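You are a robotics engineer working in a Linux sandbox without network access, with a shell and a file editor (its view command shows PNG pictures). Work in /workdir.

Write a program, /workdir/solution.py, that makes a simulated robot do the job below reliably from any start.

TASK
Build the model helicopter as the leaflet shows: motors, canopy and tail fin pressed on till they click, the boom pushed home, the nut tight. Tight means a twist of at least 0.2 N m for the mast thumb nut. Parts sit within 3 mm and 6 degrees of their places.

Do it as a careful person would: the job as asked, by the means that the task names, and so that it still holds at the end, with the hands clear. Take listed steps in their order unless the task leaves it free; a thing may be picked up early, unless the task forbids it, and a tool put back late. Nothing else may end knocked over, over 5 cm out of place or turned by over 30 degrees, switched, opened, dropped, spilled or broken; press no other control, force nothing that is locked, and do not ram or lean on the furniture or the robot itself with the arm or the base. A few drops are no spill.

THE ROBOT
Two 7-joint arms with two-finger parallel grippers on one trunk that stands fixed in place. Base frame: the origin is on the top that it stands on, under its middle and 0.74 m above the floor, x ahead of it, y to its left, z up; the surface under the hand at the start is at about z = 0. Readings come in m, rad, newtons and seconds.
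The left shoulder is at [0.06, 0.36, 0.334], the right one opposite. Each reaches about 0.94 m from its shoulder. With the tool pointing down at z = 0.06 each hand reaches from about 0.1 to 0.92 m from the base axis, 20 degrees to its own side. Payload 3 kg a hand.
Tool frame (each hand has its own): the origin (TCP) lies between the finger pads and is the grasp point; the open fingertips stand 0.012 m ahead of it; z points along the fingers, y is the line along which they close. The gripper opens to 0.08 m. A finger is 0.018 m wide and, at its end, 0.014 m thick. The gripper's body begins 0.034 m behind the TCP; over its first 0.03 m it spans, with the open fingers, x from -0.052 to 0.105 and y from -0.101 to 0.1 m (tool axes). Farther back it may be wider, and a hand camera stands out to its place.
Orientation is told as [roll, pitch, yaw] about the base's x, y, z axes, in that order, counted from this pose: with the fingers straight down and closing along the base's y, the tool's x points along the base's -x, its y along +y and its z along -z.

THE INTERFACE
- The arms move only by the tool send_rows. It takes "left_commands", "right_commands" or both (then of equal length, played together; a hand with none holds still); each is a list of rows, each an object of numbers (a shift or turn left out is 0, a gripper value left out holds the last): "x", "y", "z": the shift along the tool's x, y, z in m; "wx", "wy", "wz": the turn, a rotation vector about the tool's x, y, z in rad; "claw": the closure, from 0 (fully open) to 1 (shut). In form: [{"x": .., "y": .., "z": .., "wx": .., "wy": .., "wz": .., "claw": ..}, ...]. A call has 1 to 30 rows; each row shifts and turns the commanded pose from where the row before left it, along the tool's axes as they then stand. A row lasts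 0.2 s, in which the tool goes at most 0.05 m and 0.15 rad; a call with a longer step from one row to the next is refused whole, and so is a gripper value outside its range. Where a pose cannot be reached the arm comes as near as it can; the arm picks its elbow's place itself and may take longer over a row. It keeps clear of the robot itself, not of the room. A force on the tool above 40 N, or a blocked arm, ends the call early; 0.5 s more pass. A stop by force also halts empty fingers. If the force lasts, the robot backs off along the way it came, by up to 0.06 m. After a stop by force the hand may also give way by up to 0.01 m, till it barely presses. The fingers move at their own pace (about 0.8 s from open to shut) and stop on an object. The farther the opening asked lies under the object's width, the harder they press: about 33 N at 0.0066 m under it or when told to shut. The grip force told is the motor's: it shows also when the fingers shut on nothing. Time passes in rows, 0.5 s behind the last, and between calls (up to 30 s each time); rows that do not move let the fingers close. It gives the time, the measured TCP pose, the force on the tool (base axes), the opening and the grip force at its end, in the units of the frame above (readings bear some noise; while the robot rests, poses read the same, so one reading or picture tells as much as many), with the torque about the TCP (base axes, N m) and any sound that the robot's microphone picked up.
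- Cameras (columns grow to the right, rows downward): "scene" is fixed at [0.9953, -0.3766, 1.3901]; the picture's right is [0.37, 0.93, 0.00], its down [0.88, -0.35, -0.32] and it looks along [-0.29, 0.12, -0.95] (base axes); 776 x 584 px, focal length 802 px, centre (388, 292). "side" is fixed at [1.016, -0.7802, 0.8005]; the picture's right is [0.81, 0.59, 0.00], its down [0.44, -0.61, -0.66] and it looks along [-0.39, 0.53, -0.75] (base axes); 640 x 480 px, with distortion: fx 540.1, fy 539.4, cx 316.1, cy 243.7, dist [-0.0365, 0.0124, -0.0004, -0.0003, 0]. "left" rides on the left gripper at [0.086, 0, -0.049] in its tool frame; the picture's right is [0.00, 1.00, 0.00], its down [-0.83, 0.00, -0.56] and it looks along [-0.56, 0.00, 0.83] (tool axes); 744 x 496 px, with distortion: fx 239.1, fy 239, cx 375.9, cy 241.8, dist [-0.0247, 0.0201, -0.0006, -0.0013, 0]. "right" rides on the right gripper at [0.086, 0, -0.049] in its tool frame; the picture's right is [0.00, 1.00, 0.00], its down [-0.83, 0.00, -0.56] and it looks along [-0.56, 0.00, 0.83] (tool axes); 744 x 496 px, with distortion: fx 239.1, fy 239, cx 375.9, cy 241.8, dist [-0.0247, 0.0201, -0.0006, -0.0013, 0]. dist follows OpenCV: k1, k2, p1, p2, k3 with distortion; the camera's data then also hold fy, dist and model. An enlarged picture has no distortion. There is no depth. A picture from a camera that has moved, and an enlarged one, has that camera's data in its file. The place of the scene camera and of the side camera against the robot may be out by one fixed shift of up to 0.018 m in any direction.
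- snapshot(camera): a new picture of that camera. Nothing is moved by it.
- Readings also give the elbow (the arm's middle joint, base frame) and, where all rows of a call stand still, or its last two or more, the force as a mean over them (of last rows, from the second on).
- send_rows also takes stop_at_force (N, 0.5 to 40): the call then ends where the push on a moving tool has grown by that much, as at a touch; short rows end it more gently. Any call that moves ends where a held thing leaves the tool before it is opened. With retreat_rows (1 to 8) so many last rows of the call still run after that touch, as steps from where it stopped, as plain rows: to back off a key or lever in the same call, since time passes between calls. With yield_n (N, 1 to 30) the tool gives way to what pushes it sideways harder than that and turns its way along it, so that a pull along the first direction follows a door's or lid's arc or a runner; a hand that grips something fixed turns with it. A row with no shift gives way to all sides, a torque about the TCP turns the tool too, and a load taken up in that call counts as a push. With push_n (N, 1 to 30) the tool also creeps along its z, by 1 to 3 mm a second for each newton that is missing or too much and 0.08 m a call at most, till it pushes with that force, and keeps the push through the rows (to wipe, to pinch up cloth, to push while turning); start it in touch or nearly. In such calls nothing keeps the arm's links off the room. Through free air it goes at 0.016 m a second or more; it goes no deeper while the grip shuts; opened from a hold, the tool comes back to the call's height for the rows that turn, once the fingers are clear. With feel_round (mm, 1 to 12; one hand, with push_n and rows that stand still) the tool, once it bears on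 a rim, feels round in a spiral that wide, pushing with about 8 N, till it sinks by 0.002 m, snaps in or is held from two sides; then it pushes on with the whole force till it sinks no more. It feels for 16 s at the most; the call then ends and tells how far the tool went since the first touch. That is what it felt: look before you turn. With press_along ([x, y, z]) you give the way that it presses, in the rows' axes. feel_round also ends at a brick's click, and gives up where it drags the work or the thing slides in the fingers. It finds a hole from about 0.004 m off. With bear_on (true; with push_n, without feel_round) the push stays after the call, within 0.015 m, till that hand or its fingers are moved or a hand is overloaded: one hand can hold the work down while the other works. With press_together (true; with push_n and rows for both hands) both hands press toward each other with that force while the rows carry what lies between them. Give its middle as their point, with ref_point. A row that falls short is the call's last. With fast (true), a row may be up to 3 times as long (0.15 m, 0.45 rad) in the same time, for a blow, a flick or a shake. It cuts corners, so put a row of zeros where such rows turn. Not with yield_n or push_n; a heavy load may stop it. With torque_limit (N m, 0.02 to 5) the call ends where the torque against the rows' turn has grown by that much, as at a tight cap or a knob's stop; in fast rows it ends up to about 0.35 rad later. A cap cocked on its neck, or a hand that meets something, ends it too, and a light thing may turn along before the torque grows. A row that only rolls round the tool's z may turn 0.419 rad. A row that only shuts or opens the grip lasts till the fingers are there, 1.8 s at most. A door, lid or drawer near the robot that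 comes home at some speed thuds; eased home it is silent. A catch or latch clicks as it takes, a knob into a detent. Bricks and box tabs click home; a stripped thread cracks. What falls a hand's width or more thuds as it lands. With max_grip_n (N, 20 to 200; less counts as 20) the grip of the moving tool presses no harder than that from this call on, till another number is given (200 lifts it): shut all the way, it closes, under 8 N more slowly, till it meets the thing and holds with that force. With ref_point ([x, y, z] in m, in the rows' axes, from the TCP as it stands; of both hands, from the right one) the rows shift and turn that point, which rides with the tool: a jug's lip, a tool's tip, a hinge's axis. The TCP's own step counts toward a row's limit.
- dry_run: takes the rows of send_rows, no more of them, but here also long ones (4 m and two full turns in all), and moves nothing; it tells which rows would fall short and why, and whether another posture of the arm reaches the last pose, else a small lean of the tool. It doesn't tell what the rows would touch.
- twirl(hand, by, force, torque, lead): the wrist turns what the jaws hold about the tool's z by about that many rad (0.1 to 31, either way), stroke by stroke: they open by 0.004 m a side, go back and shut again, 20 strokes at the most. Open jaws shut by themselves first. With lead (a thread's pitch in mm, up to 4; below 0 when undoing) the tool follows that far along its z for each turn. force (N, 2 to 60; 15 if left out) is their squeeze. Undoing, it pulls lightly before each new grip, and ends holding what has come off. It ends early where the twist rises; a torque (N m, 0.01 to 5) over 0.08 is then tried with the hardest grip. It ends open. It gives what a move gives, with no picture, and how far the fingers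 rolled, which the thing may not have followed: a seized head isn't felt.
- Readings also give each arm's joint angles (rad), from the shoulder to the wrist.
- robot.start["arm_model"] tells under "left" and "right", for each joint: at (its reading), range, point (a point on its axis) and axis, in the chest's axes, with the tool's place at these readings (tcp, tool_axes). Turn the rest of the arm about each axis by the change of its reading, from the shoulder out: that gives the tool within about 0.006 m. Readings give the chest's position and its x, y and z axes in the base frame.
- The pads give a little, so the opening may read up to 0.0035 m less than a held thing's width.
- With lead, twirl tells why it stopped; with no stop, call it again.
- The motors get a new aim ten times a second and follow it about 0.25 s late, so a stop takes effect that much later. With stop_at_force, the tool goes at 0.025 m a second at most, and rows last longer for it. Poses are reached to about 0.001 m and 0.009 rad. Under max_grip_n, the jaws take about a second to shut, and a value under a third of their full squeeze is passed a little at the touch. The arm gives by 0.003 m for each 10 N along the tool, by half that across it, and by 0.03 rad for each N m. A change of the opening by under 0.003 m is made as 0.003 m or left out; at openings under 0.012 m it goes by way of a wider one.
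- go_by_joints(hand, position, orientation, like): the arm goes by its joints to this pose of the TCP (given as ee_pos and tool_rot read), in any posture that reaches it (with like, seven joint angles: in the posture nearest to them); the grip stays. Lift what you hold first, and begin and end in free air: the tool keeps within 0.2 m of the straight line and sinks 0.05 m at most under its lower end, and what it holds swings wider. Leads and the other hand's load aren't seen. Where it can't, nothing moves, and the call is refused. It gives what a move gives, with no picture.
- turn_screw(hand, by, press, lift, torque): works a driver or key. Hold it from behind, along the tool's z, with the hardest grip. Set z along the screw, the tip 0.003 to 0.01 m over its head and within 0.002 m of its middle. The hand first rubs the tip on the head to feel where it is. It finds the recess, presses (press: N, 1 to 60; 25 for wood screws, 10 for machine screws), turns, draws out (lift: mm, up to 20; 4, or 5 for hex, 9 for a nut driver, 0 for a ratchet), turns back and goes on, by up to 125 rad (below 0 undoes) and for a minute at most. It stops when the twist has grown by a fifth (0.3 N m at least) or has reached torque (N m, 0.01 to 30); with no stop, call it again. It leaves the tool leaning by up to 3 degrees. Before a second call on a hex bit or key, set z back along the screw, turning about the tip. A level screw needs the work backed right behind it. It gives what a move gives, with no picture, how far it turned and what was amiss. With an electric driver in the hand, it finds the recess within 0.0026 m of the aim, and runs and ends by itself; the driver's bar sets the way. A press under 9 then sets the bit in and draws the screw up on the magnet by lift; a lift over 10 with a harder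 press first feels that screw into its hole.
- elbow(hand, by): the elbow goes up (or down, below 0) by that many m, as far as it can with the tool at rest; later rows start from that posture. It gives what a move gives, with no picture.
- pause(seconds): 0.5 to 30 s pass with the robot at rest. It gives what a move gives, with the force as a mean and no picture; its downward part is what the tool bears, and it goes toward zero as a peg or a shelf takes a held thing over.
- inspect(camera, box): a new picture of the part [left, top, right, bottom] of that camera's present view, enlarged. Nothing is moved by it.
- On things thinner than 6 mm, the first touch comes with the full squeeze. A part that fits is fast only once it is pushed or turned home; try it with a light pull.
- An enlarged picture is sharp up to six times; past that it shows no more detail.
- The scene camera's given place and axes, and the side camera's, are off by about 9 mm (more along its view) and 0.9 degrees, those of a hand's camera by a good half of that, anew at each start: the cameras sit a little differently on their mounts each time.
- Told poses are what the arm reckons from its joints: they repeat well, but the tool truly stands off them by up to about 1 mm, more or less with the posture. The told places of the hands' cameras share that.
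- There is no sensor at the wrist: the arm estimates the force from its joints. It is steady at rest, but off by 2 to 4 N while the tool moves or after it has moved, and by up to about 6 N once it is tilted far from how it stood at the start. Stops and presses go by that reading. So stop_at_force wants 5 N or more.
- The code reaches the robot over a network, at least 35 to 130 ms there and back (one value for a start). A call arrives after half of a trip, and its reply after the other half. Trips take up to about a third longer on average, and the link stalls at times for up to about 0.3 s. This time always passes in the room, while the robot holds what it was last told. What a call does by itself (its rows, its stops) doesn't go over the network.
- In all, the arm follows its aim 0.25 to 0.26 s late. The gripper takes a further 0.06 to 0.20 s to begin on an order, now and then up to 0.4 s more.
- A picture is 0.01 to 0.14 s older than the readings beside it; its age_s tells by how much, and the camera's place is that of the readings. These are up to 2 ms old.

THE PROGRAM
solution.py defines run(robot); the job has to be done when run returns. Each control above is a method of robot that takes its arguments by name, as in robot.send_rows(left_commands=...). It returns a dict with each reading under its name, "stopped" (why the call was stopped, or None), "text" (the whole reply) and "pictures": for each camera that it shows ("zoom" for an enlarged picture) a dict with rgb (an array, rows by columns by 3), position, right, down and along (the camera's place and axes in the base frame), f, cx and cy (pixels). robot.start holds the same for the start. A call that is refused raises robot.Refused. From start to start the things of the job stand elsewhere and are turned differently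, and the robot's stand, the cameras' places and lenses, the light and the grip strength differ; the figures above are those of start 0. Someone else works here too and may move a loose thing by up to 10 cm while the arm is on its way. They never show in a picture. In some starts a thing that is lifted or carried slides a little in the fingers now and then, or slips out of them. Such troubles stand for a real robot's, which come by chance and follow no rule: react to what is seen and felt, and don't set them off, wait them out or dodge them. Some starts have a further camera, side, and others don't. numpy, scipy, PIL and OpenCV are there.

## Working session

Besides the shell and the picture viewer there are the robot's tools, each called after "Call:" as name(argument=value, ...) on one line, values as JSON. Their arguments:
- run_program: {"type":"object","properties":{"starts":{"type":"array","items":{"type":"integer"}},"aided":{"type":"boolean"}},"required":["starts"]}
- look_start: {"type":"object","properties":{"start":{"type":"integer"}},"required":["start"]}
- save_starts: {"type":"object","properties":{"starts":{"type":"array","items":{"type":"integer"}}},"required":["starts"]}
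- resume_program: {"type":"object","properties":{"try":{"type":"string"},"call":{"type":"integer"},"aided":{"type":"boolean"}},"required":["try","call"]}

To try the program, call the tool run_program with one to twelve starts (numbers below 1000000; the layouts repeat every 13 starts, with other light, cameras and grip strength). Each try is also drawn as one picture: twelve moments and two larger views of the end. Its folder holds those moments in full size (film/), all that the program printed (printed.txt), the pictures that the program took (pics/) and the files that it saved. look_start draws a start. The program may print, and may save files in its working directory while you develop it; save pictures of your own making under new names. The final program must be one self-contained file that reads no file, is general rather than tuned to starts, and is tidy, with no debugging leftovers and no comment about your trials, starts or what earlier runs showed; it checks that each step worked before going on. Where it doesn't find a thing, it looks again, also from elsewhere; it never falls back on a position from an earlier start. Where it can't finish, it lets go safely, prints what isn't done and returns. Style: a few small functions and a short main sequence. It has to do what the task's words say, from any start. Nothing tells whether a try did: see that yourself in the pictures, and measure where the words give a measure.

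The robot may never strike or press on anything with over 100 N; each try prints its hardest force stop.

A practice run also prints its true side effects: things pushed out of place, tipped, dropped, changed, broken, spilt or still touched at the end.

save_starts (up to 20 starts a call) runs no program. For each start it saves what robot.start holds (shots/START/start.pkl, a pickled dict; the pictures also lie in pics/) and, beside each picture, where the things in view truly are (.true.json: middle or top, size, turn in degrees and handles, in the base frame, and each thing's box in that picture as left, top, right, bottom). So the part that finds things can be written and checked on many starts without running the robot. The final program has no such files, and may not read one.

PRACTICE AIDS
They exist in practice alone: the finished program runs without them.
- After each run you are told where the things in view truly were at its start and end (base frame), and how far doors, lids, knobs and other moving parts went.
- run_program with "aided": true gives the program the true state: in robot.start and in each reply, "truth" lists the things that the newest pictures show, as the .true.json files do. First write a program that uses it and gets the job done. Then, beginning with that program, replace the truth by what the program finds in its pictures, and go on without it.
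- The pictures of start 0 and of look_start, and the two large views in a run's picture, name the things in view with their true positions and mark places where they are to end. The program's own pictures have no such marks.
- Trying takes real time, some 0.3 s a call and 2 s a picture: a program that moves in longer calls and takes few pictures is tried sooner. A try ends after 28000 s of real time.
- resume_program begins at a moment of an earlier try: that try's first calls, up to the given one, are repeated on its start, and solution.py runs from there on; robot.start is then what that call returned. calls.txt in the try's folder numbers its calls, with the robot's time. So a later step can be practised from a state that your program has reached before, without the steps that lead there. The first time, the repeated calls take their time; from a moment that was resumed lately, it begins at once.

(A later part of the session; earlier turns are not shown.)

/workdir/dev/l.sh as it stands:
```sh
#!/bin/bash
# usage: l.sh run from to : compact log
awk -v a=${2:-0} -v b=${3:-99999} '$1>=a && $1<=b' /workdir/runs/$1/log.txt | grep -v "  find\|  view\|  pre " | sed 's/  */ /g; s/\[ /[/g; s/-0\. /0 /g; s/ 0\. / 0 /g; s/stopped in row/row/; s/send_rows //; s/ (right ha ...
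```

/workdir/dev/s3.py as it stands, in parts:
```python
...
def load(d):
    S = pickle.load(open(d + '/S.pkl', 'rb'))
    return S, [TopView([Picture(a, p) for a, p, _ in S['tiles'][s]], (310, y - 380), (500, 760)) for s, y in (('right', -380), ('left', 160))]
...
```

View /workdir/runs/026_start14/film.png

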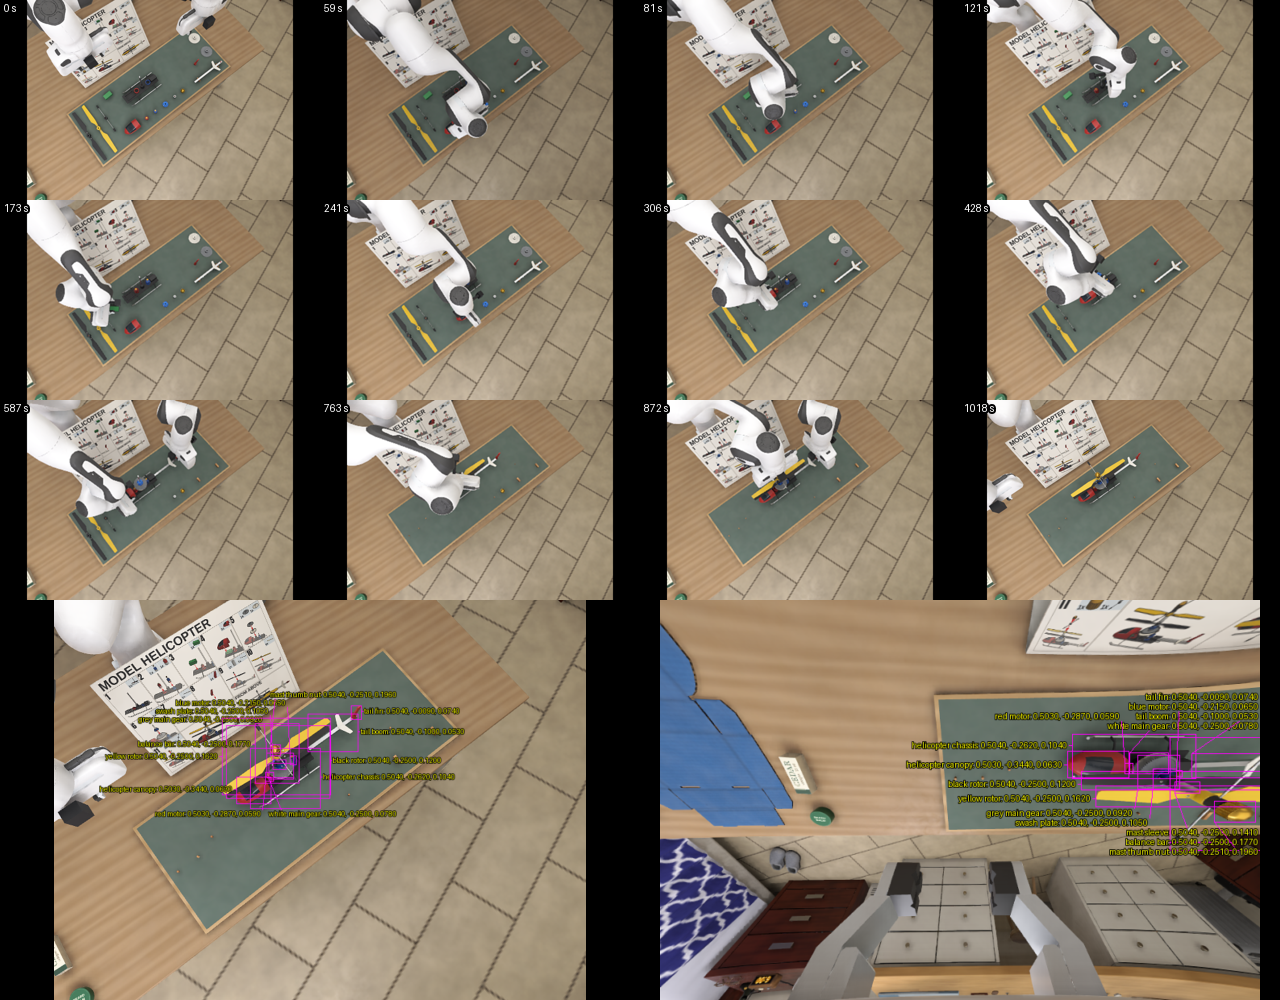

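```bash
cd /workdir; echo "--14"; dev/l.sh 026_start14 150 200 200; echo "--18"; dev/l.sh 026_start18 105 180 260
```

```text
--14
 154 206s bear 14 right [513.7 -323.8 75.1] F [0.9 1. 15.1] aim [-1.83 0.59 -5.47] False
 157 211s fit 24 model:seen_in_place battery sh 0.74 d [-0.26 -0.59 -0.38 0 0. 0.18] at [513.82 -327.48 48.63]
 158 211s fit 25 seen_in_place:<genexpr> battery sh 1.00 d [-0.02 0.04 0 -0.01 0.04 0.86] at [513.77 -327.5 40.63]
 158 211s TRUTH ([0.515, -0.327, 0.051], 92.0, 0, [0.041, 0.061]) ([0.514, -0.261, 0.104], 91.0, 0, [0.009, 0.198])
 158 211s ===== canopy real 437
 159 211s plan ('right head 90 lean 30', 'right head 91 lean 30')
 162 217s fit 26 part:approach canopy sh 0.04 d [-3.91 6.5 0 0. 0 -7.98] at [643.56 -393.61 30.95]
 162 217s TROUBLE the canopy is not where it was
 176 231s ===== canopy real 459
 176 231s plan None
 177 231s grip canopy right head 92 lean 0
 180 240s fit 27 part:approach canopy sh 0.80 d [0.63 0.55 0.33 0 0. 1.64] at [627.43 -313.25 31.28]
 182 243s right {'stop_at_force': 10} [629.5 -312. 35.2] F [-0.5, 0.6, -0.7] open 0.0589 ['the right forearm leant on something, up to 14 N']
 183 244s right {'stop_at_force': 10} [629.7 -312.1 36. ] F [-0.4, 0.5, -1.0] open 0.0589 ['the right forearm leant on something, up to 25 N']
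 184 245s right {'stop_at_force': 10} [629.1 -312.4 35.2] F [-0.1, 0.9, -1.5] open 0.0589 ['the right forearm leant on something, up to 34 N']
 184 245s TROUBLE the right arm did not get where it should (out of reach)
 185 246s right {} [628.4 -312.5 35.4] F [-0.1, 0.8, -1.7] open 0.0689 ['the right forearm leant on something, up to 36 N']
 186 248s right {} [626.8 -314.7 293. ] F [1.0, 0.3, -1.5] open 0.0689 ['the right forearm leant on something, up to 36 N']
--18
 105 142s fit 15 model:seen_in_place blue motor sh 0.86 d [-0.14 -0.03 -0.01 0 0 0.1 ] at [564.5 -160.08 49.99]
 106 142s fit 16 seen_in_place:<genexpr> blue motor sh 0.71 d [0.13 0.02 0.3 0.02 -0.08 0 ] at [564.47 -159.95 42.3 ]
 106 142s TRUTH ([0.564, -0.16, 0.065], -131.0, 0, [0.041, 0.09]) ([0.565, -0.207, 0.104], 91.0, 0, [0.009, 0.198])
 106 142s ===== battery real 316
 108 144s fit 17 part:glance battery sh 0.88 d [0.76 -0.07 0.07 0 0 -1.04] at [487.61 -362.22 9.1 ]
 108 144s plan None
 109 144s grip battery right head 184 lean 20
 112 148s fit 18 part:approach battery sh 0.00 d [0. 0 0. 0 0 0.] at [487.61 -362.22 30.1 ]
 112 148s TROUBLE the battery is not where it was
 127 163s ===== battery real 340
 129 168s fit 19 part:glance battery sh 0.97 d [-0.25 0.28 0.06 0 0 1.05] at [556.97 -402.89 9.1 ]
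 130 168s plan ('right head 94 lean 30', 'right head 91 lean 30')
 133 173s fit 20 part:approach battery sh 0.83 d [-0.52 -0.64 0.21 0 0 0.03] at [556.45 -403.54 30.31]
 137 178s held battery 23.5 of 23.9 27.7
 140 182s fit 21 model:insert battery sh 0.80 d [0.5 -0.15 0.13 0 0 -0.04] at [566.58 -273.23 50.13]
 141 182s fit 22 model:insert battery sh 0.74 d [-0.02 0.23 0 0. 0 0 ] at [566.56 -273. 48.13]
 143 184s fit 23 load:insert battery sh 0.95 d [0.33 -0.15 -0.71 0 -0.68 0.22] at [566.25 -272.27 80.59]
 147 188s right {'stop_at_force': 9} [566.6 -273.9 69.6] F [0.2, 2.7, 2.2] open 0.0235 ['row 8: force']
 148 193s right {'push_n': 11, 'feel_round': 2.5} [563.5 -275.7 63.5] F [-1.9, 1.9, 3.2] open 0.0235 ['the right tool went since the first touch: [-0.0034, -0.0015, -0.006]', 'row 10: it sank and bears again, or is held from two sides']
 148 193s relax right [563.5 -275.7 63.5] F [-1.3 -0.8 2.2] aim [0. 0 0.]
 148 193s relaxed right [563.5 -275.7 63.5] F [-1.3 -0.8 2.2] aim [0. 0 0.]
 148 193s GAP -0.7 lateral [-3.18 -2.33 -0.7 ] F [-1.9, 1.9, 3.2]
 151 195s grip battery right head 91 lean 35
 154 198s fit 24 model:approach battery sh 0.80 d [-3.12 -2.12 -0.06 0 0 -0.77] at [563.39 -272.12 79.57]
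 164 207s bear 14 right [563.4 -272.3 76.3] F [-0.9 1. 13.1] aim [-0.97 -0.51 -5.23] False
 165 208s right {} [563.6 -272.2 76.5] F [-0.5, 1.5, 1.2] open 0.0 ['row 2: the force on the tool passed its limit at 40 N (the readings are from after the stop)']
 165 208s TROUBLE the right arm did not get where it should (row 2: the force on the tool passed its limit at 40 N (the readings are from after the stop); the commanded pose is now the measured one)
 179 222s ===== battery real 433
```

```bash
cd /workdir; echo "--105"; dev/l.sh 026_start105 370 560 220
```

```text
--105
 373 490s held boom 9.5 of 9.8 34.8
 374 491s DROP boom 6
 375 494s TROUBLE the boom slipped in the fingers
 400 514s fallen 0.72 [602.9 19.25 19.15] tilt 7
 400 514s SOUGHT boom [603.53 19.41 18. ] tilt 0.0 low 9.0 TRUTH ([0.605, 0.019, 0.019], 77.0, 7, [0.006, 0.031])
 400 514s ===== boom real 810
 402 541s plan ('left head 76 lean 0', 'left head 90 lean 1')
 405 546s fit 55 part:approach boom sh 0.73 d [0.81 -0.63 -0.02 0 0. 0.35] at [605.52 23.63 21.68]
 409 551s held boom 9.1 of 9.8 34.8
 412 555s grip canopy right head 90 lean 42
 415 561s fit 56 model:approach boom sh 0.74 d [0.64 0.39 -0.23 0 0. 0.21] at [516.44 -324.65 63.78]
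 423 570s held canopy 47.1 of 48.7 35.4
 428 573s bear 24 right [516.4 -325.4 63.7] F [1.3 1.8 23.8] aim [-1.59 0.37 -7.17] False
 429 573s fit 57 model:insert boom sh 0.82 d [-0.02 -0.01 0.2 0 0 -0.28] at [515.59 -163.37 50.2 ]
 430 573s fit 58 model:insert boom sh 0.84 d [0. -0.11 0 0. 0 0 ] at [515.61 -163.09 46.56]
 432 576s fit 59 load:insert boom sh 0.77 d [0.91 0.17 1.51 0.02 0.06 0.18] at [515.53 -50.49 59.81]
 436 583s GAP -0.7 lateral [-0.66 -0.69 -0.29] F [1.2, 0.6, -0.8]
 439 586s bear 24 right [516.1 -325.9 63.5] F [0.3 0.9 23.2] aim [-1.29 0.87 -6.97] False
 440 586s grip boom left head 90 lean 1
 443 589s fit 60 model:approach boom sh 0.72 d [-2. 1.39 -0.19 0 0 0.2 ] at [513.66 10.42 54.74]
 466 608s bear 32 left [514.3 -5.6 54.3] F [-0.3 30.5 0.1] aim [-1.57 -14. 3.61] False
 468 611s relax right [516.6 -332.3 63. ] F [-0.6 -10.7 21.7] aim [-1.79 7.27 -6.47]
 470 612s relaxed right [514.6 -327.6 63.1] F [-0.3 -2.2 0.1] aim [0. 0 0.]
 478 629s fit 61 model:seen_in_place boom sh 0.73 d [-0.18 -3.93 -0.37 0 0 -0.15] at [514.17 -197.62 49.32]
 479 629s fit 62 seen_in_place:<genexpr> boom sh 0.92 d [0.49 -0.19 0.04 -0.19 0.22 0.97] at [514.35 -197.14 46.05]
 479 629s TRUTH ([0.513, -0.103, 0.054], 91.0, 1, [0.043, 0.064]) ([0.514, -0.264, 0.104], 90.0, 0, [0.009, 0.198])
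 479 629s ===== fin real 1033
 483 637s fit 63 part:glance fin sh 0.17 d [-11.3 -7.44 -0.03 0 0 -90.73] at [587.76 82.94 8.85]
 483 637s TROUBLE the fin is not where it was
 497 648s ===== fin real 1054
 500 659s fit 64 part:glance fin sh 0.32 d [-8.17 -4.8 -0.01 0 0. 20.72] at [574.5 61.65 8.87]
 501 659s plan ('left head 124 lean 0', 'left head 91 lean 1')
 504 662s fit 65 part:approach fin sh 0.12 d [5.92 9.73 -0.03 0 0 -3.44] at [580.42 71.38 23.35]
 504 662s TROUBLE the fin is not where it was
 528 677s fallen 0.71 [592.72 79.43 16.45] tilt 91
 528 677s SOUGHT fin [592.89 79.59 16. ] tilt 90.0 low 9.0 TRUTH ([0.594, 0.079, 0.014], 119.0, 90, [0.004, 0.024])
 528 677s ===== fin real 1100
 532 703s fit 66 part:glance fin sh 0.38 d [0.53 -0.13 0.02 0 0 2.38] at [578.56 63.46 16.02]
 532 703s plan None
 533 703s grip fin left head 34 lean 0
 536 709s fit 67 part:approach fin sh 0.62 d [0.38 0.01 -0.07 0 0 -5.16] at [583.52 66.51 23.96]
 542 716s held fin 12.7 of 16.3 34.9
 544 717s spot [540.22 81.54 15.88] -150.32324036366902
 546 724s left {'stop_at_force': 7} [537.9 86.2 23.4] F [0.1, 1.5, -0.1] open 0.0127 ['row 11: force']
 548 727s plan None
 548 727s TROUBLE no grip gets the fin to its place
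```

```bash
cd /workdir; grep -l "leant" runs/0*/log.txt; grep -h "leant" runs/02[3-6]*/log.txt | cut -c1-200 | head -20; python3 - <<'E'
import pickle,numpy as np
np.set_printoptions(suppress=True,precision=2,linewidth=200)
J=pickle.load(open('runs/026_start14/joints.pkl','rb'))
for j in J:
    if 140<=j[0]<=215: print(j[0],j[1],np.array(j[2])*1000,np.degrees(j[3]).round(),np.array(j[4]),np.array(j[5])*1000,j[6])
E
```

```text
runs/022_start1/log.txt
runs/026_start14/log.txt
 182  243s     send_rows right {'stop_at_force': 10} [ 629.5 -312.    35.2] F [-0.5, 0.6, -0.7] open 0.0589 ['the right forearm leant on something, up to 14 N']
 183  244s     send_rows right {'stop_at_force': 10} [ 629.7 -312.1   36. ] F [-0.4, 0.5, -1.0] open 0.0589 ['the right forearm leant on something, up to 25 N']
 184  245s     send_rows right {'stop_at_force': 10} [ 629.1 -312.4   35.2] F [-0.1, 0.9, -1.5] open 0.0589 ['the right forearm leant on something, up to 34 N']
 185  246s     send_rows right {} [ 628.4 -312.5   35.4] F [-0.1, 0.8, -1.7] open 0.0689 ['the right forearm leant on something, up to 36 N']
 186  248s     send_rows right {} [ 626.8 -314.7  293. ] F [1.0, 0.3, -1.5] open 0.0689 ['the right forearm leant on something, up to 36 N']
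140 right [ 514.5 -326.8   62.3] [ -0.  29. -88.] [-0.09  0.34  0.06  2.42  0.93  0.63  0.68] [ 243.9 -371.3  604.1] False
141 right [ 514.5 -326.4   92.2] [ -0.  29. -88.] [-0.08  0.26  0.04  2.45  0.87  0.67  0.75] [ 220.9 -369.1  617.8] False
143 right [ 516.7 -322.6  123.4] [  0.  35. -89.] [-0.11  0.2   0.04  2.44  0.91  0.79  0.74] [ 202.  -372.   627.9] False
144 right [ 516.8 -322.6  123.3] [  0.  35. -89.] [-0.11  0.2   0.04  2.44  0.91  0.79  0.74] [ 202.  -372.   627.9] False
146 right [ 514.8 -324.4  118.4] [  0.  35. -89.] [-0.11  0.21  0.04  2.45  0.92  0.79  0.72] [ 205.2 -372.9  626. ] False
147 right [ 513.7 -323.6   80.6] [  0.  35. -89.] [-0.12  0.31  0.05  2.42  0.99  0.74  0.63] [ 233.9 -375.9  610. ] False
148 right [ 513.7 -323.6   78.6] [ -0.  35. -89.] [-0.12  0.32  0.05  2.42  0.99  0.74  0.63] [ 236.1 -376.1  609. ] False
149 right [ 514.  -323.6   76.6] [  0.  35. -89.] [-0.12  0.32  0.05  2.42  0.99  0.73  0.62] [ 237.  -375.9  608. ] False
150 right [ 513.9 -323.5   75.5] [  0.  35. -89.] [-0.12  0.33  0.05  2.42  0.99  0.73  0.62] [ 237.9 -375.9  607. ] False
151 right [ 513.7 -323.7   75.2] [  0.  35. -89.] [-0.12  0.33  0.05  2.42  1.    0.73  0.62] [ 237.9 -375.9  607. ] False
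152 right [ 513.7 -323.8   75.1] [  0.  35. -89.] [-0.12  0.33  0.05  2.42  1.    0.73  0.62] [ 237.9 -375.9  607. ] False
153 right [ 513.7 -323.8   75.1] [  0.  35. -89.] [-0.12  0.33  0.05  2.42  1.    0.73  0.61] [ 237.9 -375.9  607. ] False
154 right [ 513.7 -323.8   75.1] [  0.  35. -89.] [-0.12  0.33  0.05  2.42  1.    0.73  0.62] [ 237.9 -375.9  607. ] False
155 right [ 513.4 -323.6  118.6] [  0.  35. -89.] [-0.11  0.2   0.04  2.45  0.92  0.79  0.72] [ 204.1 -373.   626.9] False
156 right [ 479.2 -327.1  250. ] [0. 0. 0.] [ 0.02 -0.26  0.05  2.59  0.02  0.82  0.06] [  57.  -356.   661.1] False
160 right [ 647.9 -400.2   76.1] [ -0.  30. -90.] [-0.19  0.58  0.02  1.95  0.7   0.85  0.85] [ 298.8 -404.9  552.1] False
161 right [ 648.1 -400.3   75.8] [ -0.  30. -90.] [-0.19  0.58  0.02  1.95  0.7   0.85  0.85] [ 298.8 -404.9  552.1] False
163 right [ 648.1 -400.3   75.8] [ -0.  30. -90.] [-0.19  0.58  0.02  1.95  0.7   0.85  0.85] [ 298.8 -404.9  552.1] False
164 right [ 647.6 -400.1  299.8] [ -0.  30. -90.] [-0.18  0.22 -0.04  1.89  0.55  1.22  1.11] [ 205.9 -388.9  625.1] False
165 right [ 429.5 -596.4  339.1] [ 0. -0.  0.] [-0.29 -0.35 -0.26  2.41 -0.09  1.07 -0.49] [  23.1 -371.2  658. ] False
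166 left [559.4 160.5 331. ] [-0. 15. -0.] [0.34 0.12 0.01 1.89 0.09 1.38 0.31] [171.9 320.  638. ] False
171 left [430.9 374.6 339.7] [0. 0. 0.] [ 0.17 -0.56 -0.19  2.59 -0.12  1.11  0.06] [-37.1 392.1 643.8] False
172 right [ 559.8 -380.2  329.2] [-0. 15.  0.] [-0.07  0.02  0.04  2.01 -0.01  1.37 -0.03] [ 148.1 -363.1  648.9] False
178 right [ 626.9 -314.9   75.5] [  0.   0. -88.] [ 0.14  0.48 -0.06  2.15  0.07  0.51  1.57] [ 278.  -333.1  575.8] False
179 right [ 627.6 -313.9   75.3] [  0.   0. -88.] [ 0.15  0.48 -0.07  2.14  0.06  0.52  1.58] [ 278. -332.  575.] False
181 right [ 627.8 -312.6   71.5] [  0.   0. -87.] [ 0.15  0.49 -0.06  2.14  0.06  0.51  1.56] [ 281.  -332.   573.1] False
182 right [ 629.5 -312.    35.2] [  0.   0. -87.] [ 0.12  0.58 -0.04  2.11  0.05  0.44  1.57] [ 300.8 -333.   552.1] True
183 right [ 629.7 -312.1   36. ] [  1.  -0. -86.] [ 0.13  0.58 -0.04  2.12  0.04  0.44  1.56] [ 301.  -332.   553.1] True
184 right [ 629.1 -312.4   35.2] [  0.  -0. -87.] [ 0.13  0.58 -0.04  2.11  0.05  0.44  1.57] [ 301.  -332.9  551.9] True
185 right [ 628.4 -312.5   35.4] [  0.   0. -87.] [ 0.12  0.58 -0.04  2.12  0.05  0.44  1.56] [ 301.1 -333.   552.8] True
186 right [ 626.8 -314.7  293. ] [ -1.   0. -87.] [ 0.15  0.11 -0.07  2.04  0.01  1.01  1.59] [ 175.  -349.   638.9] True
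187 right [ 626.9 -315.2  299.7] [ -1.   0. -87.] [ 0.15  0.1  -0.07  2.03  0.01  1.03  1.59] [ 173.1 -349.1  640. ] False
188 right [ 430.1 -596.5  340.4] [-0. -0.  0.] [-0.04 -0.38 -0.49  2.4  -0.2   1.08 -0.41] [   8.  -397.   653.9] False
189 left [559.9 210.7 331.1] [ 0. 15.  0.] [ 0.31  0.07 -0.05  1.94  0.07  1.38  0.24] [162.1 330.9 642.9] False
194 left [429.4 376.4 339.9] [-0.  0. -0.] [ 0.15 -0.57 -0.18  2.6  -0.1   1.11  0.04] [-39.  389.9 644. ] False
195 right [ 561.7 -166.1  329.2] [-0. 15. -0.] [0.32 0.12 0.02 1.89 0.08 1.38 0.32] [ 173.1 -321.1  638.1] False
200 right [ 559.6 -308.7  330.1] [ 0. 15. -0.] [ 0.18  0.02 -0.09  2.01  0.03  1.37  0.09] [ 148.9 -351.   648. ] False
205 right [ 560.3 -329.2  329.9] [ 0. 15.  0.] [ 0.16  0.02 -0.11  2.    0.02  1.38  0.05] [ 149.  -354.3  647.9] False
211 right [ 626.7 -314.7   76. ] [ -0.  30. -87.] [ 0.1   0.53 -0.13  2.05  0.85  0.81  0.82] [ 290.9 -348.1  565.1] False
212 right [ 626.6 -314.7   75.9] [ -0.  30. -87.] [ 0.1   0.53 -0.13  2.05  0.85  0.81  0.82] [ 290.9 -348.1  565.1] False
214 right [ 627.7 -314.    71. ] [  0.  30. -87.] [ 0.09  0.54 -0.12  2.04  0.87  0.81  0.81] [ 293.1 -348.1  561.8] False
215 right [ 627.2 -312.9   32.7] [  0.  30. -87.] [ 0.08  0.63 -0.09  2.01  0.91  0.77  0.75] [ 313.1 -348.2  541. ] False
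```

```bash
cd /workdir; sed -n 158,170p runs/026_start18/calls.txt | cut -c1-400; python3 - <<'E'
import pickle,numpy as np
np.set_printoptions(suppress=True,precision=2,linewidth=200)
J=pickle.load(open('runs/026_start18/joints.pkl','rb'))
for j in J:
    if 148<=j[0]<=170: print(j[0],j[1],np.array(j[2])*1000,np.degrees(j[3]).round(),np.array(j[4]),np.array(j[5])*1000,j[6])
E
ls runs/026_start14/film
```

```text
158 202.6 s send_rows
159 203.4 s send_rows
160 204.2 s send_rows
161 204.9 s send_rows
162 205.7 s send_rows
163 206.5 s send_rows
164 207.3 s send_rows
165 208.2 s send_rows
166 209.1 s send_rows
167 210.7 s send_rows
168 213.9 s send_rows
169 216.2 s send_rows
170 216.3 s inspect
148 right [ 563.5 -275.7   63.5] [  0.  29. -90.] [-0.06  0.43  0.15  2.29  0.9   0.59  0.84] [ 266.1 -360.9  586.9] False
149 right [ 563.5 -275.6   63.3] [  0.  29. -90.] [-0.06  0.43  0.15  2.29  0.9   0.59  0.84] [ 266.1 -360.9  586.9] False
150 right [ 564.1 -275.2   93. ] [  0.  29. -90.] [-0.05  0.35  0.13  2.31  0.85  0.63  0.89] [ 246.2 -359.   602. ] False
152 right [ 566.9 -269.3  124.8] [  0.  35. -89.] [-0.09  0.3   0.14  2.3   0.91  0.76  0.85] [ 230.9 -364.1  612. ] False
153 right [ 566.9 -269.2  124.7] [  0.  35. -89.] [-0.09  0.3   0.14  2.3   0.91  0.76  0.85] [ 232.1 -364.   612.2] False
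155 right [ 563.  -272.8  119.7] [  0.  35. -90.] [-0.1   0.3   0.14  2.31  0.92  0.74  0.84] [ 231.9 -365.1  611.9] False
156 right [ 563.2 -271.8   81.5] [  0.  35. -90.] [-0.1   0.4   0.15  2.29  0.98  0.69  0.77] [ 257.9 -367.1  594.1] False
157 right [ 563.  -271.7   79.7] [  0.  35. -90.] [-0.1   0.4   0.15  2.29  0.98  0.68  0.77] [ 259.1 -367.   593. ] False
158 right [ 563.8 -272.8   79.7] [  0.  35. -90.] [-0.1   0.4   0.15  2.29  0.98  0.68  0.77] [ 259.1 -367.   593. ] False
159 right [ 563.5 -272.4   79.6] [ -0.  35. -90.] [-0.1   0.4   0.15  2.28  0.96  0.69  0.78] [ 259.1 -367.   593. ] False
160 right [ 563.2 -272.5   77.5] [ -0.  35. -90.] [-0.1   0.41  0.15  2.28  0.97  0.69  0.77] [ 260.9 -366.9  591.9] False
161 right [ 563.3 -272.5   77.3] [ -0.  35. -90.] [-0.1   0.41  0.15  2.28  0.97  0.69  0.77] [ 260.9 -367.   591.1] False
162 right [ 563.5 -272.1   76.6] [ -0.  35. -90.] [-0.1   0.41  0.15  2.28  0.97  0.68  0.77] [ 260.9 -367.   591.1] False
163 right [ 563.4 -272.2   76.3] [  0.  35. -90.] [-0.1   0.41  0.15  2.28  0.97  0.68  0.76] [ 260.9 -367.   591.1] False
164 right [ 563.4 -272.3   76.3] [  0.  35. -90.] [-0.1   0.41  0.15  2.28  0.97  0.68  0.76] [ 260.9 -367.   591.1] False
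165 right [ 563.6 -272.2   76.5] [ -0.  35. -90.] [-0.1   0.41  0.15  2.28  0.97  0.68  0.77] [ 260.9 -367.   591.1] False
166 right [ 563.4 -272.2   76.5] [ -0.  35. -90.] [-0.1   0.41  0.15  2.28  0.97  0.68  0.77] [ 260.9 -367.   591.1] False
167 right [ 562.3 -273.   299.9] [ -0.  35. -90.] [-0.1  -0.05  0.09  2.27  0.72  1.06  1.16] [ 124.8 -359.   654. ] False
168 right [ 429.5 -596.6  338.7] [ 0. -0.  0.] [-0.28 -0.35 -0.27  2.41 -0.1   1.07 -0.49] [  22.8 -373.   657.9] False
169 left [561.1 210.6 330.5] [ 0. 15.  0.] [0.19 0.08 0.08 1.94 0.07 1.38 0.25] [163.1 334.2 643. ] False
00_0s.png
01_59s.png
02_81s.png
03_121s.png
04_173s.png
05_241s.png
06_306s.png
07_428s.png
08_587s.png
09_763s.png
10_872s.png
11_1018s.png
```

```bash
cd /workdir; ls runs/026_start104 | grep -v "^state_" | head -30; echo; dev/l.sh 026_start104 195 320 200
```

```text
calls.txt
film
film.png
joints.pkl
log.pkl
log.txt
pics
printed.txt
seek_139.pkl
seek_238.pkl
seek_260.pkl
seek_296.pkl
seek_441.pkl
seek_60.pkl
seek_685.pkl
seek_751.pkl
seek_845.pkl
solution.py

 196 271s right {} [503.3 -228.7 84.2] F [-2.9, -1.0, 19.7] open 0.0103 ['heard: snap']
 196 271s bear 33 right [503.3 -228.7 84.2] F [0. 0.2 19.2] aim [-2.95 -0.88 -7.75] True
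 199 276s fit 20 model:seen_in_place blue motor sh 0.82 d [-0.16 0.18 -0.08 0 0 -0.07] at [503.38 -228.61 49.43]
 200 276s fit 21 seen_in_place:<genexpr> blue motor sh 0.74 d [0.07 0.07 0.39 -0.02 0.03 0 ] at [503.31 -228.55 41.82]
 200 276s TRUTH ([0.503, -0.228, 0.065], 114.0, 0, [0.041, 0.09]) ([0.502, -0.275, 0.104], 90.0, 0, [0.009, 0.198])
 200 276s ===== battery real 504
 202 279s fit 22 part:glance battery sh 0.87 d [0.8 3.41 -0.06 0 0. 0.95] at [423.06 -428.41 8.9 ]
 202 279s plan None
 203 279s grip battery right head 184 lean 20
 206 283s fit 23 part:approach battery sh 0.93 d [-0.45 -0.01 -0.03 0 0. -0.23] at [422.61 -428.42 29.87]
 210 289s held battery 43.5 of 43.9 27.0
 212 290s spot [501.83 -442.78 8.98] 49.013348467478686
 212 290s DROP battery 4
 213 295s TROUBLE the battery slipped in the fingers
 238 315s fallen 0.89 [467.11 -439.97 17.68] tilt 177
 238 315s SOUGHT battery [467.1 -439.72 19.03] tilt 180.0 low 9.0 TRUTH ([0.467, -0.438, 0.019], 72.0, 0, [0.009, 0.029])
 238 315s ===== battery real 566
 238 315s TROUBLE the battery lies upside down
 260 341s fallen 0.89 [467.2 -439.43 20.09] tilt 1
 260 341s SOUGHT battery [467.21 -439.74 19.03] tilt 0.0 low 9.0 TRUTH ([0.467, -0.438, 0.019], 72.0, 0, [0.009, 0.029])
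 260 341s ===== battery real 603
 262 356s fit 24 part:glance battery sh 0.95 d [1.23 1.16 -0.06 0 0 -0.12] at [468.44 -438.59 8.96]
 263 356s plan ('right head 72 lean 30', 'right head 89 lean 30')
 266 363s fit 25 part:approach battery sh 0.90 d [-0.82 0.76 0.23 0 0. 0.3 ] at [467.61 -437.82 30.19]
 270 368s held battery 23.5 of 23.9 27.0
 271 370s right {} [468. -437.6 60.7] F [-1.1, 2.2, -0.8] open 0.0 ['row 4: the held thing left the tool']
 271 370s TROUBLE the battery slipped in the fingers
 296 388s fallen 0.86 [467.1 -438.37 17.05] tilt 6
 296 388s SOUGHT battery [467.28 -438.8 19.03] tilt 0.0 low 9.0 TRUTH ([0.467, -0.437, 0.019], 72.0, 0, [0.009, 0.029])
 296 388s ===== battery real 658
 298 404s fit 26 part:glance battery sh 0.98 d [0.59 0.93 0.04 0 0 -0.19] at [467.87 -437.87 9.06]
 299 404s plan ('right head 72 lean 30', 'right head 89 lean 30')
 302 409s fit 27 part:approach battery sh 0.98 d [-0.27 1.12 0.31 0 0 0.1 ] at [467.6 -436.75 30.37]
 310 418s held battery 23.5 of 23.9 26.8
 313 421s fit 28 model:insert battery sh 0.83 d [0.84 0.62 -0.2 0 0. 0.42] at [501.74 -340.47 49.8 ]
 314 421s fit 29 model:insert battery sh 0.68 d [-0.08 -0.29 0 0 0 0 ] at [501.66 -340.76 47.25]
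 316 423s fit 30 load:insert battery sh 0.75 d [-0.58 0.19 -0.84 0.01 -0.55 0.72] at [500.6 -341.68 78.96]
 318 426s right {'stop_at_force': 9} [501.6 -340. 69.8] F [-2.3, -3.0, 1.4] open 0.0235 ['row 6: force']
 319 430s right {'push_n': 11, 'feel_round': 2.5} [502.1 -340.1 63.3] F [-1.9, -1.4, 2.6] open 0.0235 ['the right tool went since the first touch: [0.0005, 0.0001, -0.0063]', 'row 10: it sank and bear
 319 430s relax right [502.1 -340.1 63.3] F [0.5 0.7 1.9] aim [0. 0 0.]
 319 430s relaxed right [502.1 -340.1 63.3] F [0.5 0.7 1.9] aim [0. 0 0.]
 319 430s GAP 0.4 lateral [0.74 -0.19 0.39] F [-1.9, -1.4, 2.6]
```

```bash
cd /workdir; for s in 14 18 103; do echo "-- $s"; awk '/===== nut/{f=1} f' runs/026_start$s/log.txt | sed 's/  */ /g' | grep -v " find\| view" | cut -c1-210 | tail -32; done
```

```text
-- 14
 577 770s ===== nut real 1353
 578 770s plan ('right head 165 lean 0', 'right head 166 lean 0')
 581 777s fit 95 part:approach nut sh 0.60 d [ 0.01 0.36 -0.17 0. 0. 0. ] at [653.27 -92.38 22.29]
 589 785s held nut 20.6 of 22.0 44.6
 592 790s grip fin left head 91 lean 1
 595 795s fit 96 model:approach nut sh 0.79 d [-1.8 1.72 -0.52 0. 0. 0.91] at [502.23 -14.24 67.68]
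 602 803s held fin 12.9 of 14.0 43.8
 603 803s fit 97 model:insert nut sh 0.71 d [-2.03 -1.72 0.13 0. 0.01 -1.14] at [ 505.87 -252.86 50.13]
 604 803s fit 98 model:insert nut sh 0.67 d [ 0.39 -0.31 -0. -0. 0. 0. ] at [ 508.25 -251.41 198.35]
 606 806s fit 99 load:insert nut sh 0.58 d [-1.42 0.03 -0.76 -0. -0.96 -0. ] at [ 508.77 -251.49 223.04]
 611 812s send_rows right {'stop_at_force': 9} [ 508.1 -251.6 206.8] F [-0.1, 0.3, -0.1] open 0.0206 ['stopped in row 2 (right hand): force']
 611 812s GAP 5.9 lateral [ 1.03 -0.51 5.93] F [-0.1, 0.3, -0.1]
 614 815s grip nut right head 181 lean 0
 617 817s fit 100 model:approach nut sh 0.62 d [ 0.09 0.04 0.44 0. 0. -0.98] at [ 508.36 -251.36 206.23]
 621 872s twirl right {} [ 507.7 -250.9 205.1] F [-0.1, 0.9, -1.7] open 0.0344 ['fingers rolled: 12.566']
 624 924s twirl right {} [ 507.3 -251.1 203.2] F [0.9, 0.5, -0.8] open 0.0344 ['fingers rolled: 12.566']
 626 982s twirl right {} [ 506. -251.6 199.7] F [0.3, 0.4, -1.5] open 0.034 ['fingers rolled: 11.746', 'stopped: the twist at the wrist rose to the torque asked for']
 633 990s send_rows right {'torque_limit': 0.28} [ 508.1 -251.2 200.3] F [1.2, -0.6, -2.0] open 0.0206 ['stopped in row 3 (right hand): the torque grew by the amount asked']
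 635 992s twist True ([0.506, -0.251, 0.196], 101.0, 0, [0.186, 0.206])
 637 995s send_rows right {'torque_limit': 0.28} [ 508.2 -251.3 201.2] F [-0.1, 0.7, -1.1] open 0.0206 ['stopped in row 4 (right hand): the torque grew by the amount asked']
 639 997s twist True ([0.505, -0.251, 0.196], 99.0, 0, [0.186, 0.206])
 641 1000s send_rows right {'torque_limit': 0.28} [ 508.3 -251.2 200. ] F [0.9, 0.6, -0.1] open 0.0206 ['stopped in row 4 (right hand): the torque grew by the amount asked']
 643 1002s twist True ([0.504, -0.251, 0.196], 99.0, 0, [0.186, 0.206])
 645 1004s relax left [502.3 -14.1 67.8] F [-0.4 -0.3 -0.5] aim [ 0.03 -0.18 0.07]
 645 1004s relaxed left [502.3 -14.1 67.8] F [-0.4 -0.3 -0.5] aim [0. 0. 0.]
 651 1012s fit 101 model:seen_in_place nut sh 0.62 d [-5.14 1. 0.08 -0.01 0. -0.47] at [ 502.94 -250.44 49.87]
 652 1012s fit 102 seen_in_place:<genexpr> nut sh 0.54 d [-0.12 -0.18 0.21 0.09 -0.04 0. ] at [ 503.36 -250.48 187.08]
 652 1012s TRUTH ([0.504, -0.251, 0.196], 99.0, 0, [0.186, 0.206]) ([0.504, -0.262, 0.104], 89.0, 0, [0.009, 0.198])
 654 1018s END real 2564 s cpu 122 s mem 509
-- 18
 598 755s fallen 0.62 [675.78 -51.92 20.62] tilt 10
 598 755s SOUGHT nut [676.45 -51.21 18.95] tilt 0.0 low 9.0 TRUTH ([0.676, -0.052, 0.019], 102.0, 0, [0.009, 0.029])
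 598 755s ===== nut real 1315
 599 755s plan ('right head 151 lean 0', 'right head 195 lean 0')
 602 782s fit 95 part:approach nut sh 0.52 d [ 0.76 -0.29 0.17 0. 0. -0. ] at [677.21 -51.5 22.67]
 606 787s held nut 20.9 of 22.0 27.7
 609 792s grip fin left head 90 lean 1
 612 796s fit 96 model:approach nut sh 0.75 d [-1.58 0.84 -0.35 0. 0. 0.69] at [558.47 35.64 67.94]
 617 802s held fin 13.0 of 14.0 27.8
 618 802s fit 97 model:insert nut sh 0.71 d [-1.31 -0.86 0.23 -0. 0.01 -0.99] at [ 560.1 -201.28 50.23]
 619 802s fit 98 model:insert nut sh 0.66 d [ 0.19 -0.12 0. 0. -0. 0. ] at [ 561.58 -200.54 198.67]
 621 805s fit 99 load:insert nut sh 0.58 d [-0.04 0.06 0.31 0.01 -0.84 -0. ] at [ 561.36 -200.65 224.81]
 624 810s send_rows right {'stop_at_force': 9} [ 561.7 -200.9 205.5] F [-0.2, 1.9, 2.1] open 0.0209 ['stopped in row 2 (right hand): force']
 624 810s GAP 5.4 lateral [ 0.64 -0.21 5.39] F [-0.2, 1.9, 2.1]
 627 812s grip nut right head 180 lean 0
 630 815s fit 100 model:approach nut sh 0.67 d [-0.26 -0.16 0.48 0. 0. 0.07] at [ 561.32 -200.7 206.04]
 634 868s twirl right {} [ 561.9 -201.2 203. ] F [1.0, 1.6, 1.0] open 0.0336 ['fingers rolled: 12.566']
 636 917s twirl right {} [ 562. -201.1 202.7] F [-1.2, 2.2, 0.5] open 0.0345 ['fingers rolled: 12.566']
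 640 968s twirl right {} [ 561.7 -200.9 199. ] F [-1.3, 2.2, 0.8] open 0.0342 ['fingers rolled: 12.566']
 642 981s twirl right {} [ 561.6 -201. 200.2] F [-2.0, 1.5, 0.9] open 0.0331 ['fingers rolled: 0.035', 'stopped: the twist at the wrist rose to the torque asked for']
 649 987s send_rows right {'torque_limit': 0.28} [ 561.5 -201.1 200.9] F [-0.7, 0.6, 0.0] open 0.0209 ['stopped in row 4 (right hand): the torque grew by the amount asked']
 651 989s twist True ([0.561, -0.202, 0.196], 160.0, 0, [0.186, 0.206])
 653 992s send_rows right {'torque_limit': 0.28} [ 561.4 -201.1 200.6] F [-0.9, 1.9, -1.7] open 0.0209 ['stopped in row 5 (right hand): the torque grew by the amount asked']
 655 994s twist True ([0.561, -0.201, 0.196], 157.0, 0, [0.186, 0.206])
 657 997s send_rows right {'torque_limit': 0.28} [ 561.3 -201.1 200.4] F [-1.8, 1.3, 1.0] open 0.0209 ['stopped in row 4 (right hand): the torque grew by the amount asked']
 659 999s twist True ([0.561, -0.202, 0.196], 158.0, 0, [0.186, 0.206])
 661 1001s relax left [558.7 35.7 67.7] F [-0.9 0. -2.1] aim [-0.09 0.03 0.16]
 661 1001s relaxed left [558.7 35.7 67.7] F [-0.9 0. -2.1] aim [0. 0. 0.]
 667 1009s fit 101 model:seen_in_place nut sh 0.67 d [-0.41 0.02 -0.15 -0. -0. -0.48] at [ 561. -200.73 50. ]
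 668 1009s fit 102 seen_in_place:<genexpr> nut sh 0.60 d [-0.26 -0.06 0.66 0.14 -0.09 -0. ] at [ 560.97 -200.93 187.67]
 668 1009s TRUTH ([0.561, -0.202, 0.196], 158.0, 0, [0.186, 0.206]) ([0.561, -0.213, 0.104], 90.0, 0, [0.009, 0.198])
 670 1015s END real 2387 s cpu 132 s mem 525
-- 103
 749 1041s ===== nut real 1698
 750 1041s plan ('right head 165 lean 0', 'right head 165 lean 0')
 753 1048s fit 102 part:approach nut sh 0.64 d [ 0.85 3.04 -0.13 0. 0. -0. ] at [ 650.69 -100.96 22.44]
 759 1055s held nut 20.8 of 22.0 33.4
 762 1060s grip fin left head 90 lean 1
 765 1067s fit 103 model:approach nut sh 0.75 d [-1.96 2.65 -0.51 0. 0. 0.84] at [507.46 -22.29 67.92]
 769 1072s held fin 13.1 of 14.0 32.9
 770 1072s fit 104 model:insert nut sh 0.61 d [-1.79 -2.36 0.18 -0. 0.01 -1.09] at [ 506.21 -262.4 50.18]
 771 1072s fit 105 model:insert nut sh 0.73 d [ 0.13 0.22 -0. -0. -0. -0. ] at [ 507.89 -259.56 198.81]
 773 1076s fit 106 load:insert nut sh 0.58 d [-1.23 0.09 -1.37 0. -0.69 0. ] at [ 508.66 -260.31 222.33]
 779 1083s send_rows right {'stop_at_force': 9} [ 507.9 -259.6 207.1] F [0.3, 2.1, 1.2] open 0.0208 ['stopped in row 2 (right hand): force']
 779 1083s GAP 5.5 lateral [ 0.95 -0.31 5.49] F [0.3, 2.1, 1.2]
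 782 1086s grip nut right head 179 lean 0
 785 1088s fit 107 model:approach nut sh 0.61 d [-0.45 -0.13 0.27 -0. 0. -0.05] at [ 507.46 -259.68 206.07]
 793 1145s twirl right {} [ 507.4 -259.3 204.3] F [-1.4, 1.7, -0.4] open 0.0346 ['fingers rolled: 12.566']
 795 1198s twirl right {} [ 505.4 -259.4 201.8] F [-2.4, 0.1, 0.2] open 0.0346 ['fingers rolled: 12.566']
 801 1260s twirl right {} [ 504.9 -259.2 198.7] F [-1.0, 2.6, -0.3] open 0.0339 ['fingers rolled: 11.764', 'stopped: the twist at the wrist rose to the torque asked for']
 804 1264s send_rows right {'torque_limit': 0.28} [ 507.6 -259.4 200.7] F [-0.4, 1.1, -0.3] open 0.0208 ['stopped in row 3 (right hand): the torque grew by the amount asked']
 806 1265s twist True ([0.505, -0.259, 0.196], 101.0, 0, [0.186, 0.206])
 808 1268s send_rows right {'torque_limit': 0.28} [ 507.3 -259.7 200.6] F [-1.7, 2.7, -0.4] open 0.0208 ['stopped in row 4 (right hand): the torque grew by the amount asked']
 810 1270s twist True ([0.505, -0.259, 0.196], 100.0, 0, [0.186, 0.206])
 812 1273s send_rows right {'torque_limit': 0.28} [ 507.5 -259.7 200.5] F [-1.3, 2.0, 0.4] open 0.0208 ['stopped in row 4 (right hand): the torque grew by the amount asked']
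 814 1275s twist True ([0.504, -0.259, 0.196], 99.0, 0, [0.186, 0.206])
 816 1278s relax left [507.6 -22.5 67.8] F [ 0.3 0.1 -0.2] aim [-0.17 0.02 0.11]
 816 1278s relaxed left [507.6 -22.5 67.8] F [ 0.3 0.1 -0.2] aim [0. 0. 0.]
 822 1286s fit 108 model:seen_in_place nut sh 0.63 d [-4.17 -0.04 0.34 -0. 0. -1.03] at [ 503.06 -259.94 50.42]
 823 1286s fit 109 seen_in_place:<genexpr> nut sh 0.53 d [ 0.32 -0.1 0.16 0.06 -0. -0. ] at [ 503.39 -259.44 187.58]
 823 1286s TRUTH ([0.504, -0.259, 0.196], 99.0, 0, [0.186, 0.206]) ([0.504, -0.27, 0.104], 88.0, 0, [0.009, 0.198])
 825 1292s END real 2991 s cpu 214 s mem 647
```

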